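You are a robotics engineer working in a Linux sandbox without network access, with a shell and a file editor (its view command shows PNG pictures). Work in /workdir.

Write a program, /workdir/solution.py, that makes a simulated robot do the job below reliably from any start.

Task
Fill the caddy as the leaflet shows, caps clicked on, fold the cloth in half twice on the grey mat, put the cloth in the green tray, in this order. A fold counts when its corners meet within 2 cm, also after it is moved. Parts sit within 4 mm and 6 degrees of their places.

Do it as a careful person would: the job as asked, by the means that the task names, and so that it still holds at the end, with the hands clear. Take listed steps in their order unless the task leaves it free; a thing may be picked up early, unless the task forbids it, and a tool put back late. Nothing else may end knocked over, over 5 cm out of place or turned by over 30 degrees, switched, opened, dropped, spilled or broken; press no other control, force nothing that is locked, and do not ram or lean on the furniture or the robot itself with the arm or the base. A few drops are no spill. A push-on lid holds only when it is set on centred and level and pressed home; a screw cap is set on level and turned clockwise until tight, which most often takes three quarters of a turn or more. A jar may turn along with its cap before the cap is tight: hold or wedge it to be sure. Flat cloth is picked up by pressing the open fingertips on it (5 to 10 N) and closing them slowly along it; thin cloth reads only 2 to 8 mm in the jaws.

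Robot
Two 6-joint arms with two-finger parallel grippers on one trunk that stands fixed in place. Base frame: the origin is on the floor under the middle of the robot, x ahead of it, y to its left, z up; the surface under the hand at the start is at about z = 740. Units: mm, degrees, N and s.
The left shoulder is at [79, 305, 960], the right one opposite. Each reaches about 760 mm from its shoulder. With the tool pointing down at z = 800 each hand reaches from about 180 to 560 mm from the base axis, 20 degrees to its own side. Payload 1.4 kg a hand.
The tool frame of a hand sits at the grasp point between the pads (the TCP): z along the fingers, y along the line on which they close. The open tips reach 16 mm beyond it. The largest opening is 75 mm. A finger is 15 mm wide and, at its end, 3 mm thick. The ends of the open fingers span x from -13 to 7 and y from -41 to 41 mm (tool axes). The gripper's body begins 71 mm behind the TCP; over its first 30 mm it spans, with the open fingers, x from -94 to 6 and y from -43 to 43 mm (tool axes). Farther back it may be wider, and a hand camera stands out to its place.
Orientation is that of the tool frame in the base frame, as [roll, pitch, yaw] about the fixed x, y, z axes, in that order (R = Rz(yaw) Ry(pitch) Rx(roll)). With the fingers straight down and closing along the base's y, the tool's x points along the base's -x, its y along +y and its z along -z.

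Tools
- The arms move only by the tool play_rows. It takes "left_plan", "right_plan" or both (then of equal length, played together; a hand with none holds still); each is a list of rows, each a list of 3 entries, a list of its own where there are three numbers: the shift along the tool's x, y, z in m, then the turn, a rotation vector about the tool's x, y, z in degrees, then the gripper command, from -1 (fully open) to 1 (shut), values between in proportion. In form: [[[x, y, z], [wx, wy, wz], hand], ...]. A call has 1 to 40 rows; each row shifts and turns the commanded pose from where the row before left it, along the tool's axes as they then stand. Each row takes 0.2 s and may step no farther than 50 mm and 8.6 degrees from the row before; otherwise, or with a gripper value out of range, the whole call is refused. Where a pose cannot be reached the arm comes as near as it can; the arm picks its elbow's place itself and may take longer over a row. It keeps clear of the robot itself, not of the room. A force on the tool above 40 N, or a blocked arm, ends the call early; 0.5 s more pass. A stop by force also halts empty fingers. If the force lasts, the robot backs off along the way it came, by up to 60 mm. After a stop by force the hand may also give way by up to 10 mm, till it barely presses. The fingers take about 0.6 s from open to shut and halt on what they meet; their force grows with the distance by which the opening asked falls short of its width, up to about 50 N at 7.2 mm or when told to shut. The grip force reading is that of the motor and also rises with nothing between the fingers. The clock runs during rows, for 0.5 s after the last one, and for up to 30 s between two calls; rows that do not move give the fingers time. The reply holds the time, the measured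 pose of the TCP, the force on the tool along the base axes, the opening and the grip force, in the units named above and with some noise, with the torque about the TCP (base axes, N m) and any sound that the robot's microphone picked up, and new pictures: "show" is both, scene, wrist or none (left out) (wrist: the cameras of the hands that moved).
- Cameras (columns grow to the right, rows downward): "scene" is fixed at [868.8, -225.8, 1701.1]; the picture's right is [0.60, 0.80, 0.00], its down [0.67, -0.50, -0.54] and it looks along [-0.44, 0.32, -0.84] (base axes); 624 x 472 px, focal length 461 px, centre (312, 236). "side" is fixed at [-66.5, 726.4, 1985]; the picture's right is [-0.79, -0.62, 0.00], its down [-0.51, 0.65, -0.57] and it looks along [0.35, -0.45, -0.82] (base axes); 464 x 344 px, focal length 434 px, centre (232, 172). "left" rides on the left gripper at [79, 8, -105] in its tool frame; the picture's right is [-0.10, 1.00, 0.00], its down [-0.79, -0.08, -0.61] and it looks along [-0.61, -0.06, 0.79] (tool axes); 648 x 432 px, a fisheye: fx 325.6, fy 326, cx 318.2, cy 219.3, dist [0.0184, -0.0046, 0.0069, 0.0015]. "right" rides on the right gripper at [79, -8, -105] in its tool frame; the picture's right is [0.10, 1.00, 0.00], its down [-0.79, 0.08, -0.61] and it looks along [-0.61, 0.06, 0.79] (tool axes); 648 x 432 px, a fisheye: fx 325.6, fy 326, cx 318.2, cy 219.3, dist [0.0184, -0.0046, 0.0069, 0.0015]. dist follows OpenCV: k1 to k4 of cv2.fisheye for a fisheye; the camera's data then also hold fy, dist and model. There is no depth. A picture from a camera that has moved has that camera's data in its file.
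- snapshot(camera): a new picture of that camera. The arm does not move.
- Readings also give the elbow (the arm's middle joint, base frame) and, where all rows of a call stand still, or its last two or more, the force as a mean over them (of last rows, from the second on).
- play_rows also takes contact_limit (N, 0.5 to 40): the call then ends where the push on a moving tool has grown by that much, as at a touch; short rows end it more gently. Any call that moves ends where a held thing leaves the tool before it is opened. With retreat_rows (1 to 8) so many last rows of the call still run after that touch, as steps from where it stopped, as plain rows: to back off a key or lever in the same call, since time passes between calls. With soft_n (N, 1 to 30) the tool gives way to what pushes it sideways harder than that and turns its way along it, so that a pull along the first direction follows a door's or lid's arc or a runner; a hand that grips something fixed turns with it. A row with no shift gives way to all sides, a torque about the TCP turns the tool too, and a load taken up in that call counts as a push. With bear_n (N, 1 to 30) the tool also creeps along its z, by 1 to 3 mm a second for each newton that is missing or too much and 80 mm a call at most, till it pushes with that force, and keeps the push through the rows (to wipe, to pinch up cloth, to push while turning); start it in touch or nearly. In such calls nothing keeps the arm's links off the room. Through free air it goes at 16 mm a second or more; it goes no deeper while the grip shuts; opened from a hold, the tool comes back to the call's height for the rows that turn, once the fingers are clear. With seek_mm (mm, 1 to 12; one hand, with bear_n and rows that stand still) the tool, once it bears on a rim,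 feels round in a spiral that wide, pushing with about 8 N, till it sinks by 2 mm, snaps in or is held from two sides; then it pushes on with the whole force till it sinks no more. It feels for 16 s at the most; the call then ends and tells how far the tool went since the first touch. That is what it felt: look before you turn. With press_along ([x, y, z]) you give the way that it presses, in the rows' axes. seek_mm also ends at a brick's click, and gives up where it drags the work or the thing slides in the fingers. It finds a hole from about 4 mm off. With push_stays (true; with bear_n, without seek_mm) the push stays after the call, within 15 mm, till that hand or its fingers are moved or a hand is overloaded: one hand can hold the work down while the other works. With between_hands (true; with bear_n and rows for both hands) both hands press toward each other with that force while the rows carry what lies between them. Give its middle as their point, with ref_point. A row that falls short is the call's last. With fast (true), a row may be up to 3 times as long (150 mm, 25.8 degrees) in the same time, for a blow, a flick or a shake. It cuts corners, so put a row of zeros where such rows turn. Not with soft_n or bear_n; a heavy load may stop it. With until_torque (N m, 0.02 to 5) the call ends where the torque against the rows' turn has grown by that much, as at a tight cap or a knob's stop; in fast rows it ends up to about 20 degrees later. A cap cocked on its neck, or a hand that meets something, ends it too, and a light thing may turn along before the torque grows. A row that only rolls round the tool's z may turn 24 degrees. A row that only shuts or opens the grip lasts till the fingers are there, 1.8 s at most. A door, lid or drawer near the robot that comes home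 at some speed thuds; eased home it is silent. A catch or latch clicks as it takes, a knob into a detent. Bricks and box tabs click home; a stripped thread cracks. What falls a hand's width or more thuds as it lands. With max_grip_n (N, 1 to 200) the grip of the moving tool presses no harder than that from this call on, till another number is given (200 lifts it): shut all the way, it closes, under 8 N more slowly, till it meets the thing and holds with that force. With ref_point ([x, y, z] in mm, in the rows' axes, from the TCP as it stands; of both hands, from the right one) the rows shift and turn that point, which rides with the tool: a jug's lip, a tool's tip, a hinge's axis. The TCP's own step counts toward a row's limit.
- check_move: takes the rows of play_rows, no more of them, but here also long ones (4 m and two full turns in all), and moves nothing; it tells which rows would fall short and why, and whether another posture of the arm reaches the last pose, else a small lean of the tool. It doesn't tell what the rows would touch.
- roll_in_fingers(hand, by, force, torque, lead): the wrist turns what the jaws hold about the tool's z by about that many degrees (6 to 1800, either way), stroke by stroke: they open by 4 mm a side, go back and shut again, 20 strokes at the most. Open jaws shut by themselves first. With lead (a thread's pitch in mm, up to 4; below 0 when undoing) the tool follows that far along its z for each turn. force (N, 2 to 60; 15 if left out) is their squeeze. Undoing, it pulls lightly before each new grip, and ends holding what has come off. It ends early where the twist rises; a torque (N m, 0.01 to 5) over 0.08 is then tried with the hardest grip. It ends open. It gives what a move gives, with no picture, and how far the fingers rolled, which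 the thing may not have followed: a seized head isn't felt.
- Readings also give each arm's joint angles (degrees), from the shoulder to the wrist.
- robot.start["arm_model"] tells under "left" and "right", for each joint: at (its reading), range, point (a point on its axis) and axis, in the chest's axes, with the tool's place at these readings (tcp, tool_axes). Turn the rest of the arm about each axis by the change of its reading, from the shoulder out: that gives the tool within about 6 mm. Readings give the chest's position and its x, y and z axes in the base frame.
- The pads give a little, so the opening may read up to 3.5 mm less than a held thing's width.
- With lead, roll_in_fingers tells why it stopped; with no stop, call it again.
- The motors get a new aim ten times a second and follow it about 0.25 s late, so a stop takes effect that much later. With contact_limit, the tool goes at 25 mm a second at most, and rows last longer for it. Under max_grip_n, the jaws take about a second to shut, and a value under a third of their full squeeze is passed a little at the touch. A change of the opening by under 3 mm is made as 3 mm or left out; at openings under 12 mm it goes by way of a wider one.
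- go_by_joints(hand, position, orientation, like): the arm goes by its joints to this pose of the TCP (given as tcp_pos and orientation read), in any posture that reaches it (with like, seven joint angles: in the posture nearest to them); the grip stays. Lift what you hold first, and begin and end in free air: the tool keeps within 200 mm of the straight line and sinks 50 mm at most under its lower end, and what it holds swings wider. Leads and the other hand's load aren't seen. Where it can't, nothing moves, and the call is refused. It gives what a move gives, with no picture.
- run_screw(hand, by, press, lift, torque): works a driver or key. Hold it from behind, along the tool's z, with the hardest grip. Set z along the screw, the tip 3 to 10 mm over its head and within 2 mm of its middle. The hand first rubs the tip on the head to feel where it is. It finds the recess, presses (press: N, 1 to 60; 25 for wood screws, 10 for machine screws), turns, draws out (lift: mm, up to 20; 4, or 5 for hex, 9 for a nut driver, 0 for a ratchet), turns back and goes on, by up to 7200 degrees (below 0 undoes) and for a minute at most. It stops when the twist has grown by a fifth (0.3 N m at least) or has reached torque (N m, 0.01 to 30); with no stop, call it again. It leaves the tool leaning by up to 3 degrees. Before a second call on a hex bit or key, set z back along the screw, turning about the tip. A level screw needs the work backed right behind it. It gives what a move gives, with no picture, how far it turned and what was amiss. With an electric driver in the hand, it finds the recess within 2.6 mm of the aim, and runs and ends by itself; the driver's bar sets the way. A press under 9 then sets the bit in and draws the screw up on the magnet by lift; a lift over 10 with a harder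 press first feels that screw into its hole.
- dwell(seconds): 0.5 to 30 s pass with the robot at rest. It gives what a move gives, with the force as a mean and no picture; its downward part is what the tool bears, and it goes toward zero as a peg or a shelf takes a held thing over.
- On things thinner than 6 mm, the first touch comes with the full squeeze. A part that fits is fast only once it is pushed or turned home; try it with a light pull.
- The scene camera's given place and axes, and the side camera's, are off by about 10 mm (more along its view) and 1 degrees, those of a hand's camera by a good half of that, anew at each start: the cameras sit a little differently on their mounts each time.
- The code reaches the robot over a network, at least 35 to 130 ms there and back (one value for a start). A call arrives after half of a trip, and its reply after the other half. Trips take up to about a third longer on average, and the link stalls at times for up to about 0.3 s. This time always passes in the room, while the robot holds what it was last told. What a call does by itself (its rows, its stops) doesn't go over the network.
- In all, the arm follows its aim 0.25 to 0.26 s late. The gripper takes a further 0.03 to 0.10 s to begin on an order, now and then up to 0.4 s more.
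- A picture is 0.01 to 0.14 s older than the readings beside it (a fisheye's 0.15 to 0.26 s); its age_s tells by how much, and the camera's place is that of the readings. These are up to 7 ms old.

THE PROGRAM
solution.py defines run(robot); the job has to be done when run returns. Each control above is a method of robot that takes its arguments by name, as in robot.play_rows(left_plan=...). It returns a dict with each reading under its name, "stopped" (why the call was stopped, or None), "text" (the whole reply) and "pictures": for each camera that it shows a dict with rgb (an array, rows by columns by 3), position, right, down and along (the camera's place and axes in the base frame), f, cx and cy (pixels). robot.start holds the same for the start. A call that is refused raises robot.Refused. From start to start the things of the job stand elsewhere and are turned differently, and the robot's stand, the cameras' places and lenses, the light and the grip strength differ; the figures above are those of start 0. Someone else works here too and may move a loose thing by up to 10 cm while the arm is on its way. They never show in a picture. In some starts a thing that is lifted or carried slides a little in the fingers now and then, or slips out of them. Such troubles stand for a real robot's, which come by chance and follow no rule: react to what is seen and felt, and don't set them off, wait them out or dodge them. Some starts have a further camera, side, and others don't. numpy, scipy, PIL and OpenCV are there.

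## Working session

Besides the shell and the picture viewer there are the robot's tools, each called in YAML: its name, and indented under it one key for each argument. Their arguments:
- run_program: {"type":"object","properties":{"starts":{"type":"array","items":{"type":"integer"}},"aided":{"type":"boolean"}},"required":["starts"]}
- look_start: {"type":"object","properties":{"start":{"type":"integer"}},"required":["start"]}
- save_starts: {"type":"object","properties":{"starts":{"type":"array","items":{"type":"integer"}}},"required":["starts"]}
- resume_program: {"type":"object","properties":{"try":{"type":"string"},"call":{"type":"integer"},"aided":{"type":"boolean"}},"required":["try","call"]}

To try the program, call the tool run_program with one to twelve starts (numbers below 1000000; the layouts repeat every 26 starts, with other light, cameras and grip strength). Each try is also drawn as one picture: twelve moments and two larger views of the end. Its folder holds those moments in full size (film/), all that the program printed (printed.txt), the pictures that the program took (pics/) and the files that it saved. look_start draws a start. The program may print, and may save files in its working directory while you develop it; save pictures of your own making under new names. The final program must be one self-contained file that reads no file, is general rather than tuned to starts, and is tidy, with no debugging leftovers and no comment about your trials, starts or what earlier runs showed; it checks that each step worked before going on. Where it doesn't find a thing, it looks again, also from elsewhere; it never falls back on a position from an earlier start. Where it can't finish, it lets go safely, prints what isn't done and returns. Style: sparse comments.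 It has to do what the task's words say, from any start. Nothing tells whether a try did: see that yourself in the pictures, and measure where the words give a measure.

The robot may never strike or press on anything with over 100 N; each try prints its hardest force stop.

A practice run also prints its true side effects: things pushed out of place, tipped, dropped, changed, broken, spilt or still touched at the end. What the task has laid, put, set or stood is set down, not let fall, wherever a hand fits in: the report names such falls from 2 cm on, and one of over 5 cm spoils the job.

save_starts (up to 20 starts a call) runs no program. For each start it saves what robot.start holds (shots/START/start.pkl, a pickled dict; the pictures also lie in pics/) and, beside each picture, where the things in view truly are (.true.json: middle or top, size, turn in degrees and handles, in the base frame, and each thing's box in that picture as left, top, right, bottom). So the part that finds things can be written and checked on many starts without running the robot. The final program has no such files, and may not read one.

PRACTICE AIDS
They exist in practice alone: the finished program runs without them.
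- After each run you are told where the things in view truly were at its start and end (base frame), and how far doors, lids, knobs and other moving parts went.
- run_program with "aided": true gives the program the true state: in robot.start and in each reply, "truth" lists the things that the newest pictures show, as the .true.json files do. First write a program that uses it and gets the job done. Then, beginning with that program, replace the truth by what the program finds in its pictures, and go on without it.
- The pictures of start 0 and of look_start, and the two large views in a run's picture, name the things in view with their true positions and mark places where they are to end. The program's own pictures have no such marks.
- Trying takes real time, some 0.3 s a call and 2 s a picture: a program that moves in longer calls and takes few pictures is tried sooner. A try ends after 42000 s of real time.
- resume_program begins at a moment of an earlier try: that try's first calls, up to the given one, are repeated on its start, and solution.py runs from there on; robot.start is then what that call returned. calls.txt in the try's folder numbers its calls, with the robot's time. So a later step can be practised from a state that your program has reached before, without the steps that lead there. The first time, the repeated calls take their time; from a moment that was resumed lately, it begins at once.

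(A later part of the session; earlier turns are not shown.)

```bash
cd /workdir && ./cs.sh 058; ./cv.sh 6 '058_start*/s_*fold*' '058_start*/v_*iron*'
```

```text
== runs/058_start14
VARIANT {} sides [176. 321.7 258.1 304. ] sides [304.1 309.1 258.1 308. ] sides [304.1 306.4 286.1 308. ] flat 0.0,-1.0 0.0,0.0 -2.0,2.0 -1.0,0.0 near 1.5,-1.1 pinch left tilt 9 z -0.7 0.4 -> 0.5 inner slid -4.7 opening 0.0 near 1.1,-1.1 pinch left tilt 10 z -0.8 0.3 -> 0.1 inner slid -2.8 opening 1.7 near 0.1,0.5 pinch right tilt 9 z -0.8 0.4 -> 0.4 inner slid -8.8 opening 0.0 near -0.6,-4.0 pinch right tilt 9 z -0.2 0.4 -> 0.3 inner slid -5.8 opening 0.0 near -1.3,-3.5 pinch right tilt 9 z -0.6 0.2 -> 0.1 inner slid -9.4 opening 0.0 near -1.1,-2.0 pinch right tilt 10 z -0.3 0.4 -> 0.3 inner slid 2.2 opening 2.0 pleats [22.4 33.2]
dragged 148 -188, 7,200| -167, 30,185| 284 308 top 201 1.7 2.0  far 2.0,1.8 far 2.0,-0.2 far 2.3,0.5 far 0.9,-0.3
laid 157 -20, -2, 26| -31, 17, 6| 290 308 top 27 1.7 2.0 
fold1 159 3, -5, 16| 4, 14, 6| 289 308 top 25 29.8 30.0 
anchored 169 6, -6, 0| 4, 14, 6| 289 309 top 20 0.0 30.0 
end 7.7,0.4 pinch right tilt 4 z -3.0 1.8 -> 1.5 inner slid -4.6 opening 1.8
scooped 0.67 178 6, -7, 0| 1, 33, 19| 263 302 top 22 0.0 1.8 
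freed 181 6, -6, 3| 1, 33, 18| 262 301 top 22 0.0 1.8 
laid 184 6, -7, 6| 6, -36, 28| 8,-271, 11| SPREAD 271 top 41 0.0 1.8 
combed 187 -3, 20, 0| -1, 20, 15| 20,-240, 0| SPREAD 261 top 40 0.0 39.8 
ironed by right 202 -10, 39, 0| -13, 46, 18| 18,-227, 0| SPREAD 275 top 45 0.0 72.2 
== runs/058_start18
VARIANT {} sides [167.2 335.4 288. 295. ] sides [302.4 306.6 288.5 305.1] flat -1.0,0.0 0.0,3.0 -1.0,-1.0 -4.0,0.0 near 0.0,-0.6 pinch left tilt 9 z -1.1 0.2 -> 0.4 inner slid -2.5 opening 0.0 near -0.3,-2.1 pinch left tilt 10 z -1.3 -0.3 -> -0.1 inner slid -1.1 opening 2.2 near -0.1,-2.2 pinch right tilt 10 z -1.4 -0.3 -> -0.6 inner slid -5.9 opening 0.0 near -0.3,-3.5 pinch right tilt 9 z -1.5 -0.7 -> -0.7 inner slid -5.7 opening 0.0 near -1.0,-2.8 pinch right tilt 9 z -1.7 -0.7 -> -0.5 inner slid -11.2 opening 0.0 near -0.1,-3.9 pinch right tilt 11 z -1.7 -0.6 -> -0.8 inner slid 5.8 opening 1.9 pleats [22.8 39.4]
dragged 144 -173, 1,193| -170, 14,183| 295 308 top 196 2.2 1.9  far 3.0,0.4 far 0.0,-1.6 far 3.4,0.3 far 0.7,-0.8
laid 153 -19, 5, 20| -37, 18, 7| 297 309 top 26 2.2 1.9 
fold1 155 -24, -8, 20| -69, 20, 17| 286 309 top 28 30.0 30.0 
anchored 168 -34, -5, 1| -69, 20, 17| 288 309 top 28 0.0 30.0 
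end 4.3,1.0 pinch right tilt 3 z -1.4 1.2 -> -0.2 inner slid -1.3 opening 2.2
scooped 0.08 181 -34, -3, 1| -73, -18, 27| 283 263 top 32 0.0 2.2 
freed 184 -30, -3, 15| -73, -18, 27| 283 263 top 32 0.0 2.2 
laid 187 -12, -5, 20| -166, -66, 7| 183 43 top 50 0.0 2.2 
combed 190 -2, -9, 12| -154,-117, 9| 196 22 top 47 0.0 39.6 
ironed by left 206 0, -9, 8| -151,-123, 6| 197 25 top 47 72.2 39.6 
== runs/058_start3
VARIANT {} sides [133.5 345.6 276.9 303.2] sides [303.2 306.6 276.9 305.5] sides [305.2 306.3 287.1 305.2] flat 3.0,1.0 1.0,1.0 0.0,0.0 0.0,-2.0 near 0.7,-1.5 pinch left tilt 10 z -3.0 0.2 -> 6.0 inner slid -1.9 opening 1.7 near -0.0,1.2 pinch right tilt 10 z 0.2 0.7 -> 0.1 inner slid -4.7 opening 0.0 near 0.1,-2.8 pinch right tilt 9 z 0.0 0.5 -> 0.7 inner slid 1.4 opening 1.7 pleats [19.2 24.5]
dragged 117 -184, -7,185| -192, 19,196| 282 308 top 197 1.7 1.7  far 3.0,0.2 far 0.0,-1.8 far 2.8,0.3 far 0.2,-0.8
laid 126 -17, -3, 11| -24, 22, 18| 284 309 top 20 1.7 1.7 
fold1 128 3, -9, 3| -4, 19, 2| 281 309 top 19 29.7 29.7 
anchored 137 3, -8, 0| -4, 19, 2| 281 308 top 19 0.0 29.7 
end 0.5,0.3 pinch right tilt 4 z -1.6 1.2 -> 0.7 inner slid 1.5 opening 2.5
scooped 0.00 147 3, -8, 0| 9, 1, -3| 257 266 top 36 0.0 2.5 
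freed 150 3, -9, 1| 9, 1, -3| 257 267 top 36 0.0 2.5 
laid 153 3, -6, 3| -7, -42, 27| -16, -43, 28| SPREAD 54 top 29 0.0 2.5 
combed 156 3, -5, 2| -16, -3, 3| -17, -21, 7| SPREAD 28 top 27 0.0 39.8 
ironed by left 170 2, -3, 2| -17, -1, 3| -12, -15, 5| SPREAD 20 top 27 72.0 39.8 
== runs/058_start5
VARIANT {} sides [130.8 351. 288. 307.1] sides [259.7 310. 288. 307.1] sides [304.6 272.7 285.8 311.1] sides [290. 309.5 285.8 311.1] flat 1.0,-1.0 -2.0,15.0 1.0,2.0 4.0,0.0 near 0.1,-1.5 pinch left tilt 12 z -2.1 1.2 -> 3.3 inner slid 2.2 opening 1.6 near -1.3,0.3 pinch right tilt 9 z 1.0 1.0 -> 1.1 inner slid -3.7 opening 0.0 near 1.0,-0.3 pinch right tilt 9 z 1.2 1.4 -> 1.1 inner slid -9.6 opening 0.0 near 0.3,-0.4 pinch right tilt 8 z 0.7 0.9 -> 1.1 inner slid -9.4 opening 0.0 near 0.2,-3.4 pinch right tilt 9 z 0.8 1.0 -> 1.4 inner slid -2.8 opening 1.4 pleats [23. 28.3]
 JUMP 138 black marker cap [343. 101. 751.] [336. 100. 751.]
dragged 138 -175, -66,183| -303, 24, -2| 272 307 top 195 1.6 0.0  far UNSEEN far UNSEEN far UNSEEN far UNSEEN
laid 146 1, -57, 2| -297, 30, 10| 276 305 top 37 1.6 0.0 
fold1 148 -2, -55, 16| -299, 30, 9| 277 305 top 38 29.7 29.9 
anchored 157 8, -57, -2| -293, 30, 14| 278 305 top 33 0.0 29.9 
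end UNSEEN pinch right tilt 1 z -1.2 2.0 -> -0.8 inner slid -11.9 opening 0.0
scooped 0.00 166 8, -57, -2| -293, 30, 14| 278 305 top 33 0.0 0.0 
freed 169 5, -54, 8| -295, 30, 12| 279 305 top 35 0.0 0.0 
laid 172 5, -54, 8| -295, 30, 12| 279 305 top 35 0.0 0.0 
combed 175 5, -54, 8| -295, 30, 12| 279 305 top 35 0.0 39.6 
ironed by right 190 2, -54, 26| -297, 16, 13| 278 297 top 34 0.0 72.0 
```

View /workdir/tmp/a.png

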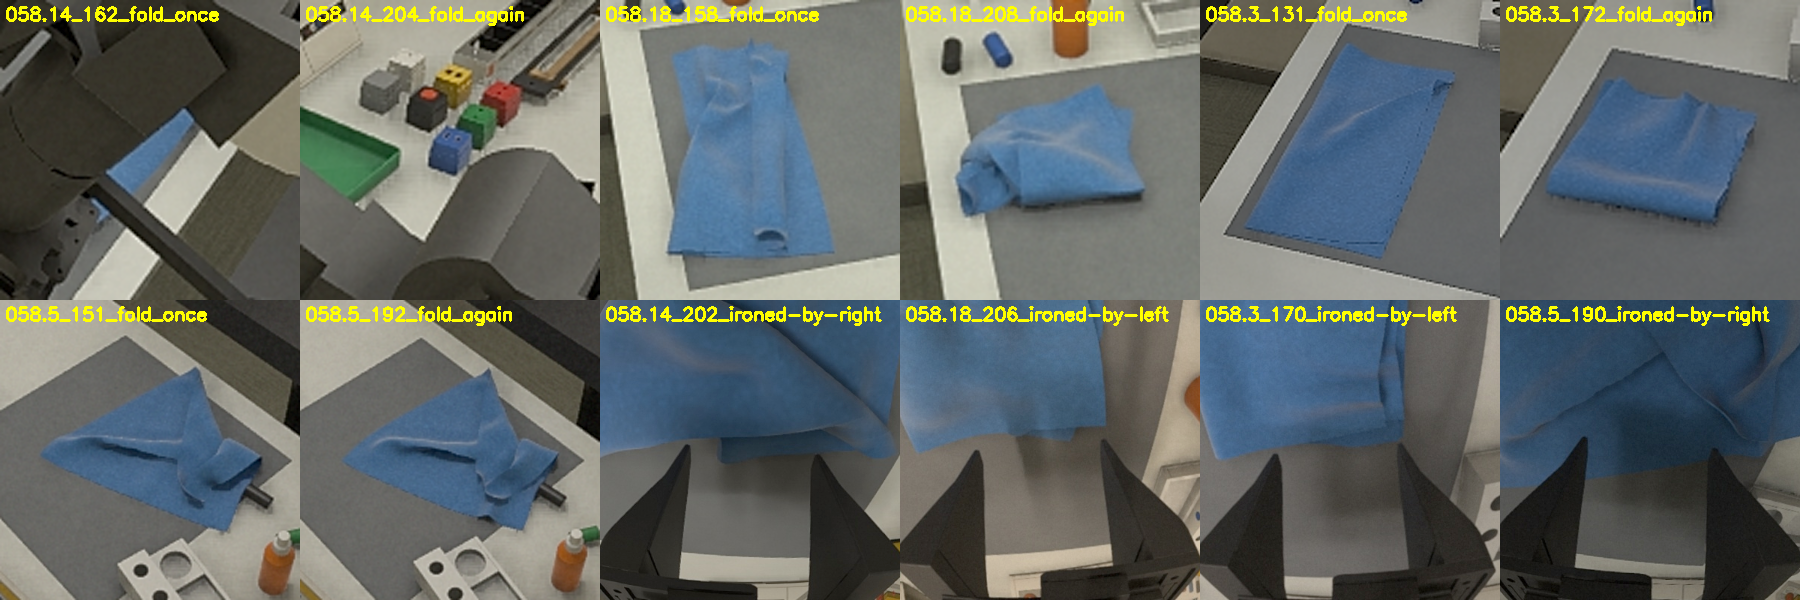

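```bash
cd /workdir && wc -l src/*.py dev/*.py | tail -50
```

```text
   116 src/a_kin.py
   109 src/b_shapes.py
   130 src/c_arm.py
   178 src/d_view.py
   155 src/e_calib.py
   237 src/f_things.py
   140 src/g_motion.py
   105 src/h_survey.py
   192 src/i_plan.py
   291 src/j_hands.py
   150 src/k_caddy.py
   119 src/l_pinch.py
   119 src/m_cloth.py
    12 dev/cd1.py
    20 dev/cd2.py
    25 dev/cdbg.py
    13 dev/cgo.py
    68 dev/cl.py
    25 dev/cl1.py
    16 dev/cl10.py
    10 dev/cl11.py
    23 dev/cl12.py
    36 dev/cl13.py
    22 dev/cl14.py
    26 dev/cl2.py
    36 dev/cl3.py
    30 dev/cl4.py
    23 dev/cl5.py
    16 dev/cl6.py
    39 dev/cl7.py
    20 dev/cl8.py
    15 dev/cl9.py
    72 dev/cm.py
    40 dev/ctl1.py
    25 dev/dbg.py
     9 dev/go.py
    23 dev/probe.py
    56 dev/rec.py
    21 dev/sc.py
     5 dev/surv.py
    44 dev/survey1.py
  2811 total
```

```bash
cd /workdir && cat src/l_pinch.py src/m_cloth.py
```

```text
TIP = np.array([.75, 0, 16])
LEANS = range(-30, 61, 3)


def fingertip(R):
    """The lowest point of the shut fingers, in the tool's axes."""
    return TIP + np.multiply.outer(np.clip(R[..., 2, 0] / .1, -1, 1), [-6.25, 0, 0])


def level(spot, z=MAT):
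    return np.r_[spot[:2], z]


def cloth_corner(views, rough, one, other, z, radius=40.):
    """Where the cloth's edges that face the two directions meet near a spot; None if that is out of sight."""
    grid = Map(rough[0] - 2 * radius, rough[0] + 2 * radius, rough[1] - 2 * radius, rough[1] + 2 * radius, 1.)
    layers = tint(grid.layers(views, z), 'cloth')
    blue = cv2.morphologyEx(np.uint8(cv2.GaussianBlur(np.float32(consensus(layers)), (0, 0), .8) > .5), cv2.MORPH_OPEN, np.ones((3, 3), np.uint8))
    _, labels, stats, _ = cv2.connectedComponentsWithStats(blue)
    if stats[1:, 4].max(initial=0) < 500:
        return None
    points = grid.spots(z)[labels == 1 + stats[1:, 4].argmax()]
    tip = points[(points @ (one + other)).argmax()]
    near = points[norm(points - tip) < 20] - tip
    corner = tip + one * np.percentile(near @ one, 99.5) + other * np.percentile(near @ other, 99.5)
    unseen = np.isnan(layers).all(0)[norm(grid.xy - corner[:2]) < 5]
    return None if unseen.any() or norm((corner - rough)[:2]) > radius else level(corner)


def blueness(view, spots):
    """The share of the spots in sight that have the cloth's colour."""
    seen = view.sees(spots)
    return float(np.sum(tint(sample(view.colour, view.pixels(spots)), 'cloth') * seen) / max(seen.sum(), 1))


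class Pincher(Filler):
    """Picks up, carries and smooths cloth."""

    def tip(self, arm):
        return (arm.tool() * Pose(TIP)).p

    def ground(self, spot):
        return MAT if np.abs(self.mat.inv().carry(spot[None])[0, :2]).max() < MAT_HALF + 2 else TABLE

    def posture(self, arm, spot, way, facing, leans=LEANS, lean=0., pitch=0., width=40., also=()):
        """A pose that brings the fingertips to a spot, closing along the way, tilted as little as reach and room allow.

        The same axes must also serve at the given shifts from the spot. Returns the pose, its lean and its pitch."""
        tilts = np.array(list(product(leans, range(-39, 52, 3))), float)
        R = turn(-tilts[:, :1] * np.cross(UP, way)) @ aim(bearing(way) + 90 * facing, tilts[:, 1])
        tools = Pose(spot - R @ TIP + 6.25 * np.abs(R[:, 2, :1]) * UP, R)
        cost = (tilts[:, 0] - lean) ** 2 + .4 * (tilts[:, 1] - pitch) ** 2
        for shift in [0 * UP, *also]:
            q = arm.joints(tools.shifted(shift))
            cost[slack(q) < 4] = np.inf
            good = np.nonzero(np.isfinite(cost))[0]
            if len(good):
                balls = arm.balls(q[good], width)
                height = np.where(balls[..., 3] > 0, balls[..., 2] - balls[..., 3] - MAT - 15, np.inf).min(-1)
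                room = np.minimum(gap(self.obstacles(arm)[1:], balls, 15), height + 5)
                cost[good] += np.where(room > 4, 3 * (15 - room) ** 2, np.inf)
        if np.isinf(cost.min()):
            raise Stuck('the cloth is out of reach')
        return tools[cost.argmin()], *tilts[cost.argmin()]

    def carry(self, vias, step=15.):
        """Takes each arm straight from pose to pose, all in step."""
        paths, last = {arm: [] for arm in vias}, {arm: arm.tool() for arm in vias}
        for goals in zip(*vias.values()):
            n = int(max(max(norm(goal.p - last[arm].p) / step, norm(turn_of(last[arm].R.T @ goal.R)) / 5) for arm, goal in zip(vias, goals))) + 1
            for arm, goal in zip(vias, goals):
                path = arm.joints(last[arm].toward(goal, np.arange(n + 1) / n))
                paths[arm] += list((path if slack(path).min() > -3 else np.linspace(path[0], path[-1], n + 1))[1:])
                last[arm] = goal
        self.follow({arm: np.array(path) for arm, path in paths.items()})

    def touch(self, arm, tool, force):
        """Lowers the fingertips to a pose and presses with them."""
        point = fingertip(tool.R)
        self.glide(arm, tool.shifted(12 * UP))
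        self.settle(arm, tool.p + tool.R @ point + 10 * UP, point, 1.2)
        self.nudge(arm, -10 * UP, point, free=False)
        self.play({arm: np.linspace(arm.order, self.bearing_on(arm, force, point), 4)[1:]})

    def sideways(self, arm, shift):
        """The change of the motor orders that shifts the fingertips a little."""
        return np.r_[np.linalg.solve(arm.levers(fingertip(arm.tool().R))[:, :3], shift), 0, 0, 0]

    def astride(self, arm, edge, way, facing, depth, layers, pitch=0., out=10.):
        """The pose with one fingertip outside an edge, and the other on the cloth."""
        outer, inner = self.ground(edge - out * way), self.ground(edge + depth * way) + 1.5 * layers
        spot = level(edge + way * (depth - out) / 2, (outer + inner) / 2)
        return self.posture(arm, spot, way, facing, [np.degrees((inner - outer) / (depth + out))], 0, pitch, depth + out, [40 * UP, way * (depth + out) / 2])[0]

    def hover(self, arm, tool, width):
        self.grip([arm], width, 4, max_grip_n=200)
        self.travel(arm, arm.joints(tool.shifted(40 * UP)))

    def scoop(self, arm, tool, way, force=8.):
        """The inner finger holds the cloth down while the outer one sweeps the edge up against it; tells whether that caught it."""
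        self.touch(arm, tool, 2 * way - force * UP)
        self.fingers(arm, way)  # dev
        with suppress(Slipped):
            self.play({arm: [arm.order + self.sideways(arm, way * arm.opening / 2)]}, [1.])
        self.fingers(arm, way)  # dev
        arm.grasp = self.tip(arm)
        self.relax(arm)
        return arm.opening > .7

    def smooth(self, arm, tool, way, force=5.):
        """Presses the fingertips on the cloth and spreads them: one stays, the other strokes the top layer flat."""
        self.hover(arm, tool, 6)
        self.touch(arm, tool, -force * UP)
        t = np.arange(5) / 4
        for width in (24, 48, 72):
            orders = self.bearing_on(arm, 2 * way - force * UP, fingertip(tool.R)) + np.outer(t, self.sideways(arm, way * (width - arm.opening) / 2))
            self.play({arm: orders}, arm.grip + t * (jaw(width) - arm.grip))
        self.relax(arm)
        self.glide(arm, arm.tool().shifted(40 * UP))
SIDE, INSET, SHALLOW, DEEP = 306., 10., 20., 45.
STAGGER = 7.
PEEL = [(-194, -14, 23, 15), (-143, -88, 48, 50), (-110, -108, 50, 62), (-50, -80, 46, 40), (-11, -24, 31, 12), (0, 0, 12, 0)]


class Folder(Pincher):
    """Folds the cloth and puts it into the tray."""

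    def quad(self, centre, z, depth):
        """The corners of the cloth as it lies: near left, near right, far right, far left."""
        views, grid = [], Map(centre[0] - 300, centre[0] + 300, centre[1] - 300, centre[1] + 300, 2)
        for arm, shift in zip(self.arms * 2, ([0, 30, 0], [0, -60, 0], [-80, 0, 0], [80, 0, 0])):
            with suppress(Stuck):
                views.append(self.gaze(centre + shift, 290., arms=[arm], unlike=views))
                corners = corners_of(cloth_outline(views, grid, z))
                corners = np.array([level(corner) for corner in np.roll(corners, -np.argmax(corners @ [-1, 1]), 0)])
                sides = norm(corners - np.roll(corners, -1, 0))
                log('   sides', sides); self.crop(views[-1], centre, 'quad')  # dev
                if np.abs(sides - [SIDE, depth, SIDE, depth] + 5).max() < 22:
                    return corners
        raise Stuck('the cloth does not lie flat')

    def fold_once(self):
        """Both hands take the near corners, draw the cloth to the near part of the mat and lay them on the far ones."""
        quad = self.quad(self.mat.p, MAT + 2, SIDE)
        self.tell('flat', quad)  # dev
        left = unit(quad[0] - quad[1])
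        ahead, side = np.cross(left, UP), {self.left: 1, self.right: -1}
        corners, pleat = dict(zip(self.arms, quad)), {}
        for arm in self.arms:
            for attempt in range(4):
                depth, outward = SHALLOW + 4 * attempt, side[arm] * left
                place = lambda: self.astride(arm, corners[arm] - INSET * outward, ahead, -side[arm], depth, 1, 8)
                self.hover(arm, place(), depth + 10)
                view = self.look(arm)
                seen = cloth_corner([view], corners[arm], -ahead, outward, self.ground(corners[arm]) + 1)
                self.tell('near ' + arm.side, seen, view)  # dev
                corners[arm] = corners[arm] if seen is None else seen
                if self.scoop(arm, place(), ahead):
                    break
                self.glide(arm, arm.tool().shifted(30 * UP))
            else:
                raise Stuck('a corner of the cloth could not be picked up')
            pleat[arm] = (arm.grasp - corners[arm]) @ ahead
        log('   pleats', np.array(list(pleat.values())))  # dev
        span = (self.left.grasp - self.right.grasp) @ left + K('span', 4)
        self.carry({arm: [arm.tool().shifted(40 * UP + 20 * ahead)] for arm in self.arms})
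        ahead, left = self.mat.R[:, 0], self.mat.R[:, 1]
        far = self.on_mat(np.clip(440 - self.mat.p[0], -22, 0), np.clip(-.2 * self.mat.p[1] - 20, -25, 25))
        pose = lambda arm, spot: self.posture(arm, spot, ahead, -side[arm], pitch=8)[0]
        self.carry({arm: [pose(arm, far - 200 * ahead + 185 * UP + side[arm] * left * span / 2)] for arm in self.arms})
        self.tell('dragged')  # dev
        corners = {arm: far + side[arm] * left * SIDE / 2 for arm in self.arms}
        for back, up, radius in ((135, 130, 70), (65, 62, 0), (0, 7, 25)):
            for arm in self.arms * (radius > 0):
                view = self.look(arm)
                seen = cloth_corner([view], corners[arm], ahead, side[arm] * left, MAT + 1, radius)
                self.tell('far ' + arm.side, seen, view)  # dev
                corners[arm] = corners[arm] if seen is None else seen
            left = unit(corners[self.left] - corners[self.right])
            ahead, middle = np.cross(left, UP), sum(corners.values()) / 2 + STAGGER * left
            goals = {arm: middle + side[arm] * left * (span + 2) / 2 - (back + pleat[arm] + K('short', 0)) * ahead + up * UP for arm in self.arms}
            self.carry({arm: [pose(arm, goals[arm])] for arm in self.arms})
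        for arm in self.arms:
            self.settle(arm, goals[arm], TIP, 1.5, 2)
        self.tell('laid')  # dev
        self.grip(self.arms, 30)
        self.carry({arm: [arm.tool().shifted(45 * UP)] for arm in self.arms})
        self.far = corners[self.right], corners[self.left]
        self.tell('fold1')  # dev

    def fold_again(self):
        """The right hand peels the right end over: first toward the crease, which flips the end, then out to the far left corners."""
        arm, (corner, target) = self.right, self.far
        left = unit(target - corner)
        ahead = np.cross(left, UP)
        self.park(arm)
        anchor = self.posture(self.left, target - 18 * (left + ahead) + 3 * UP, left, -1, range(-30, 31, 3), -10, width=0, also=[40 * UP])[0]
        self.hover(self.left, anchor, 0)
        if K('anchor', 1):
            self.touch(self.left, anchor, -4 * UP)
        self.tell('anchored')  # dev
        place = lambda: self.astride(arm, corner - 14 * ahead, left, -1, DEEP, 2)
        self.hover(arm, place(), DEEP + 10)
        view = self.look(arm)
        seen = cloth_corner([view], corner, ahead, -left, MAT + 2)
        self.tell('end', seen, view)  # dev
        corner = corner if seen is None else corner + left * ((seen - corner) @ left)
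        self.scoop(arm, place(), left)
        view = self.look(arm)
        self.tell('scooped %.2f' % blueness(view, corner + np.array([a * left - b * ahead + UP for a in (3, 8, 13) for b in (4, 12, 20, 28)])), None, view)  # dev
        self.relax(self.left)
        self.glide(self.left, anchor.shifted(40 * UP))
        self.park(self.left)
        self.tell('freed')  # dev
        end = target - (14 - K('dx', 5)) * ahead - ((arm.grasp - corner) @ left - K('dy', 6)) * left
        vias = [self.posture(arm, end + du * left + dv * ahead + up * UP, rot(2, yaw) @ left, -1, width=10)[0]
                for du, dv, up, yaw in PEEL + [(20, 0, 14, 0), (60, 0, K('comb', 17), 0), (60, 0, 60, 0)]]
        self.carry({arm: vias[:6]}, K('step', 12))
        self.settle(arm, (vias[5] * Pose(TIP)).p, TIP, 1.5, 2)
        self.tell('laid')  # dev
        t = np.arange(1, 6) / 5
        self.play({arm: arm.orders(arm.joints(arm.tool().toward(vias[6], t)))}, 1 + t * (jaw(40) - 1))
        self.carry({arm: vias[7:]}, 10)
        self.tell('combed', None, self.look(arm))  # dev
        self.iron(target, ahead, left)

    def iron(self, corner, ahead, left):
        options = []
        for arm, facing in product(self.arms, (-1, 1)):
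            with suppress(Stuck):
                spot = corner - K('back', 85) * left - 16 * ahead + 4 * UP
                tool, _, pitch = self.posture(arm, spot, left, facing, [0], width=72, also=[40 * UP, 36 * left, 36 * left + 40 * UP])
                options.append((abs(pitch) + norm(arm.joints(tool) - arm.q) / 20, arm, tool))
        if options:
            _, arm, tool = min(options, key=lambda option: option[0])
            self.park(self.other(arm))
            self.smooth(arm, tool, left)
            self.tell('ironed by ' + arm.side, None, self.look(arm))  # dev
```

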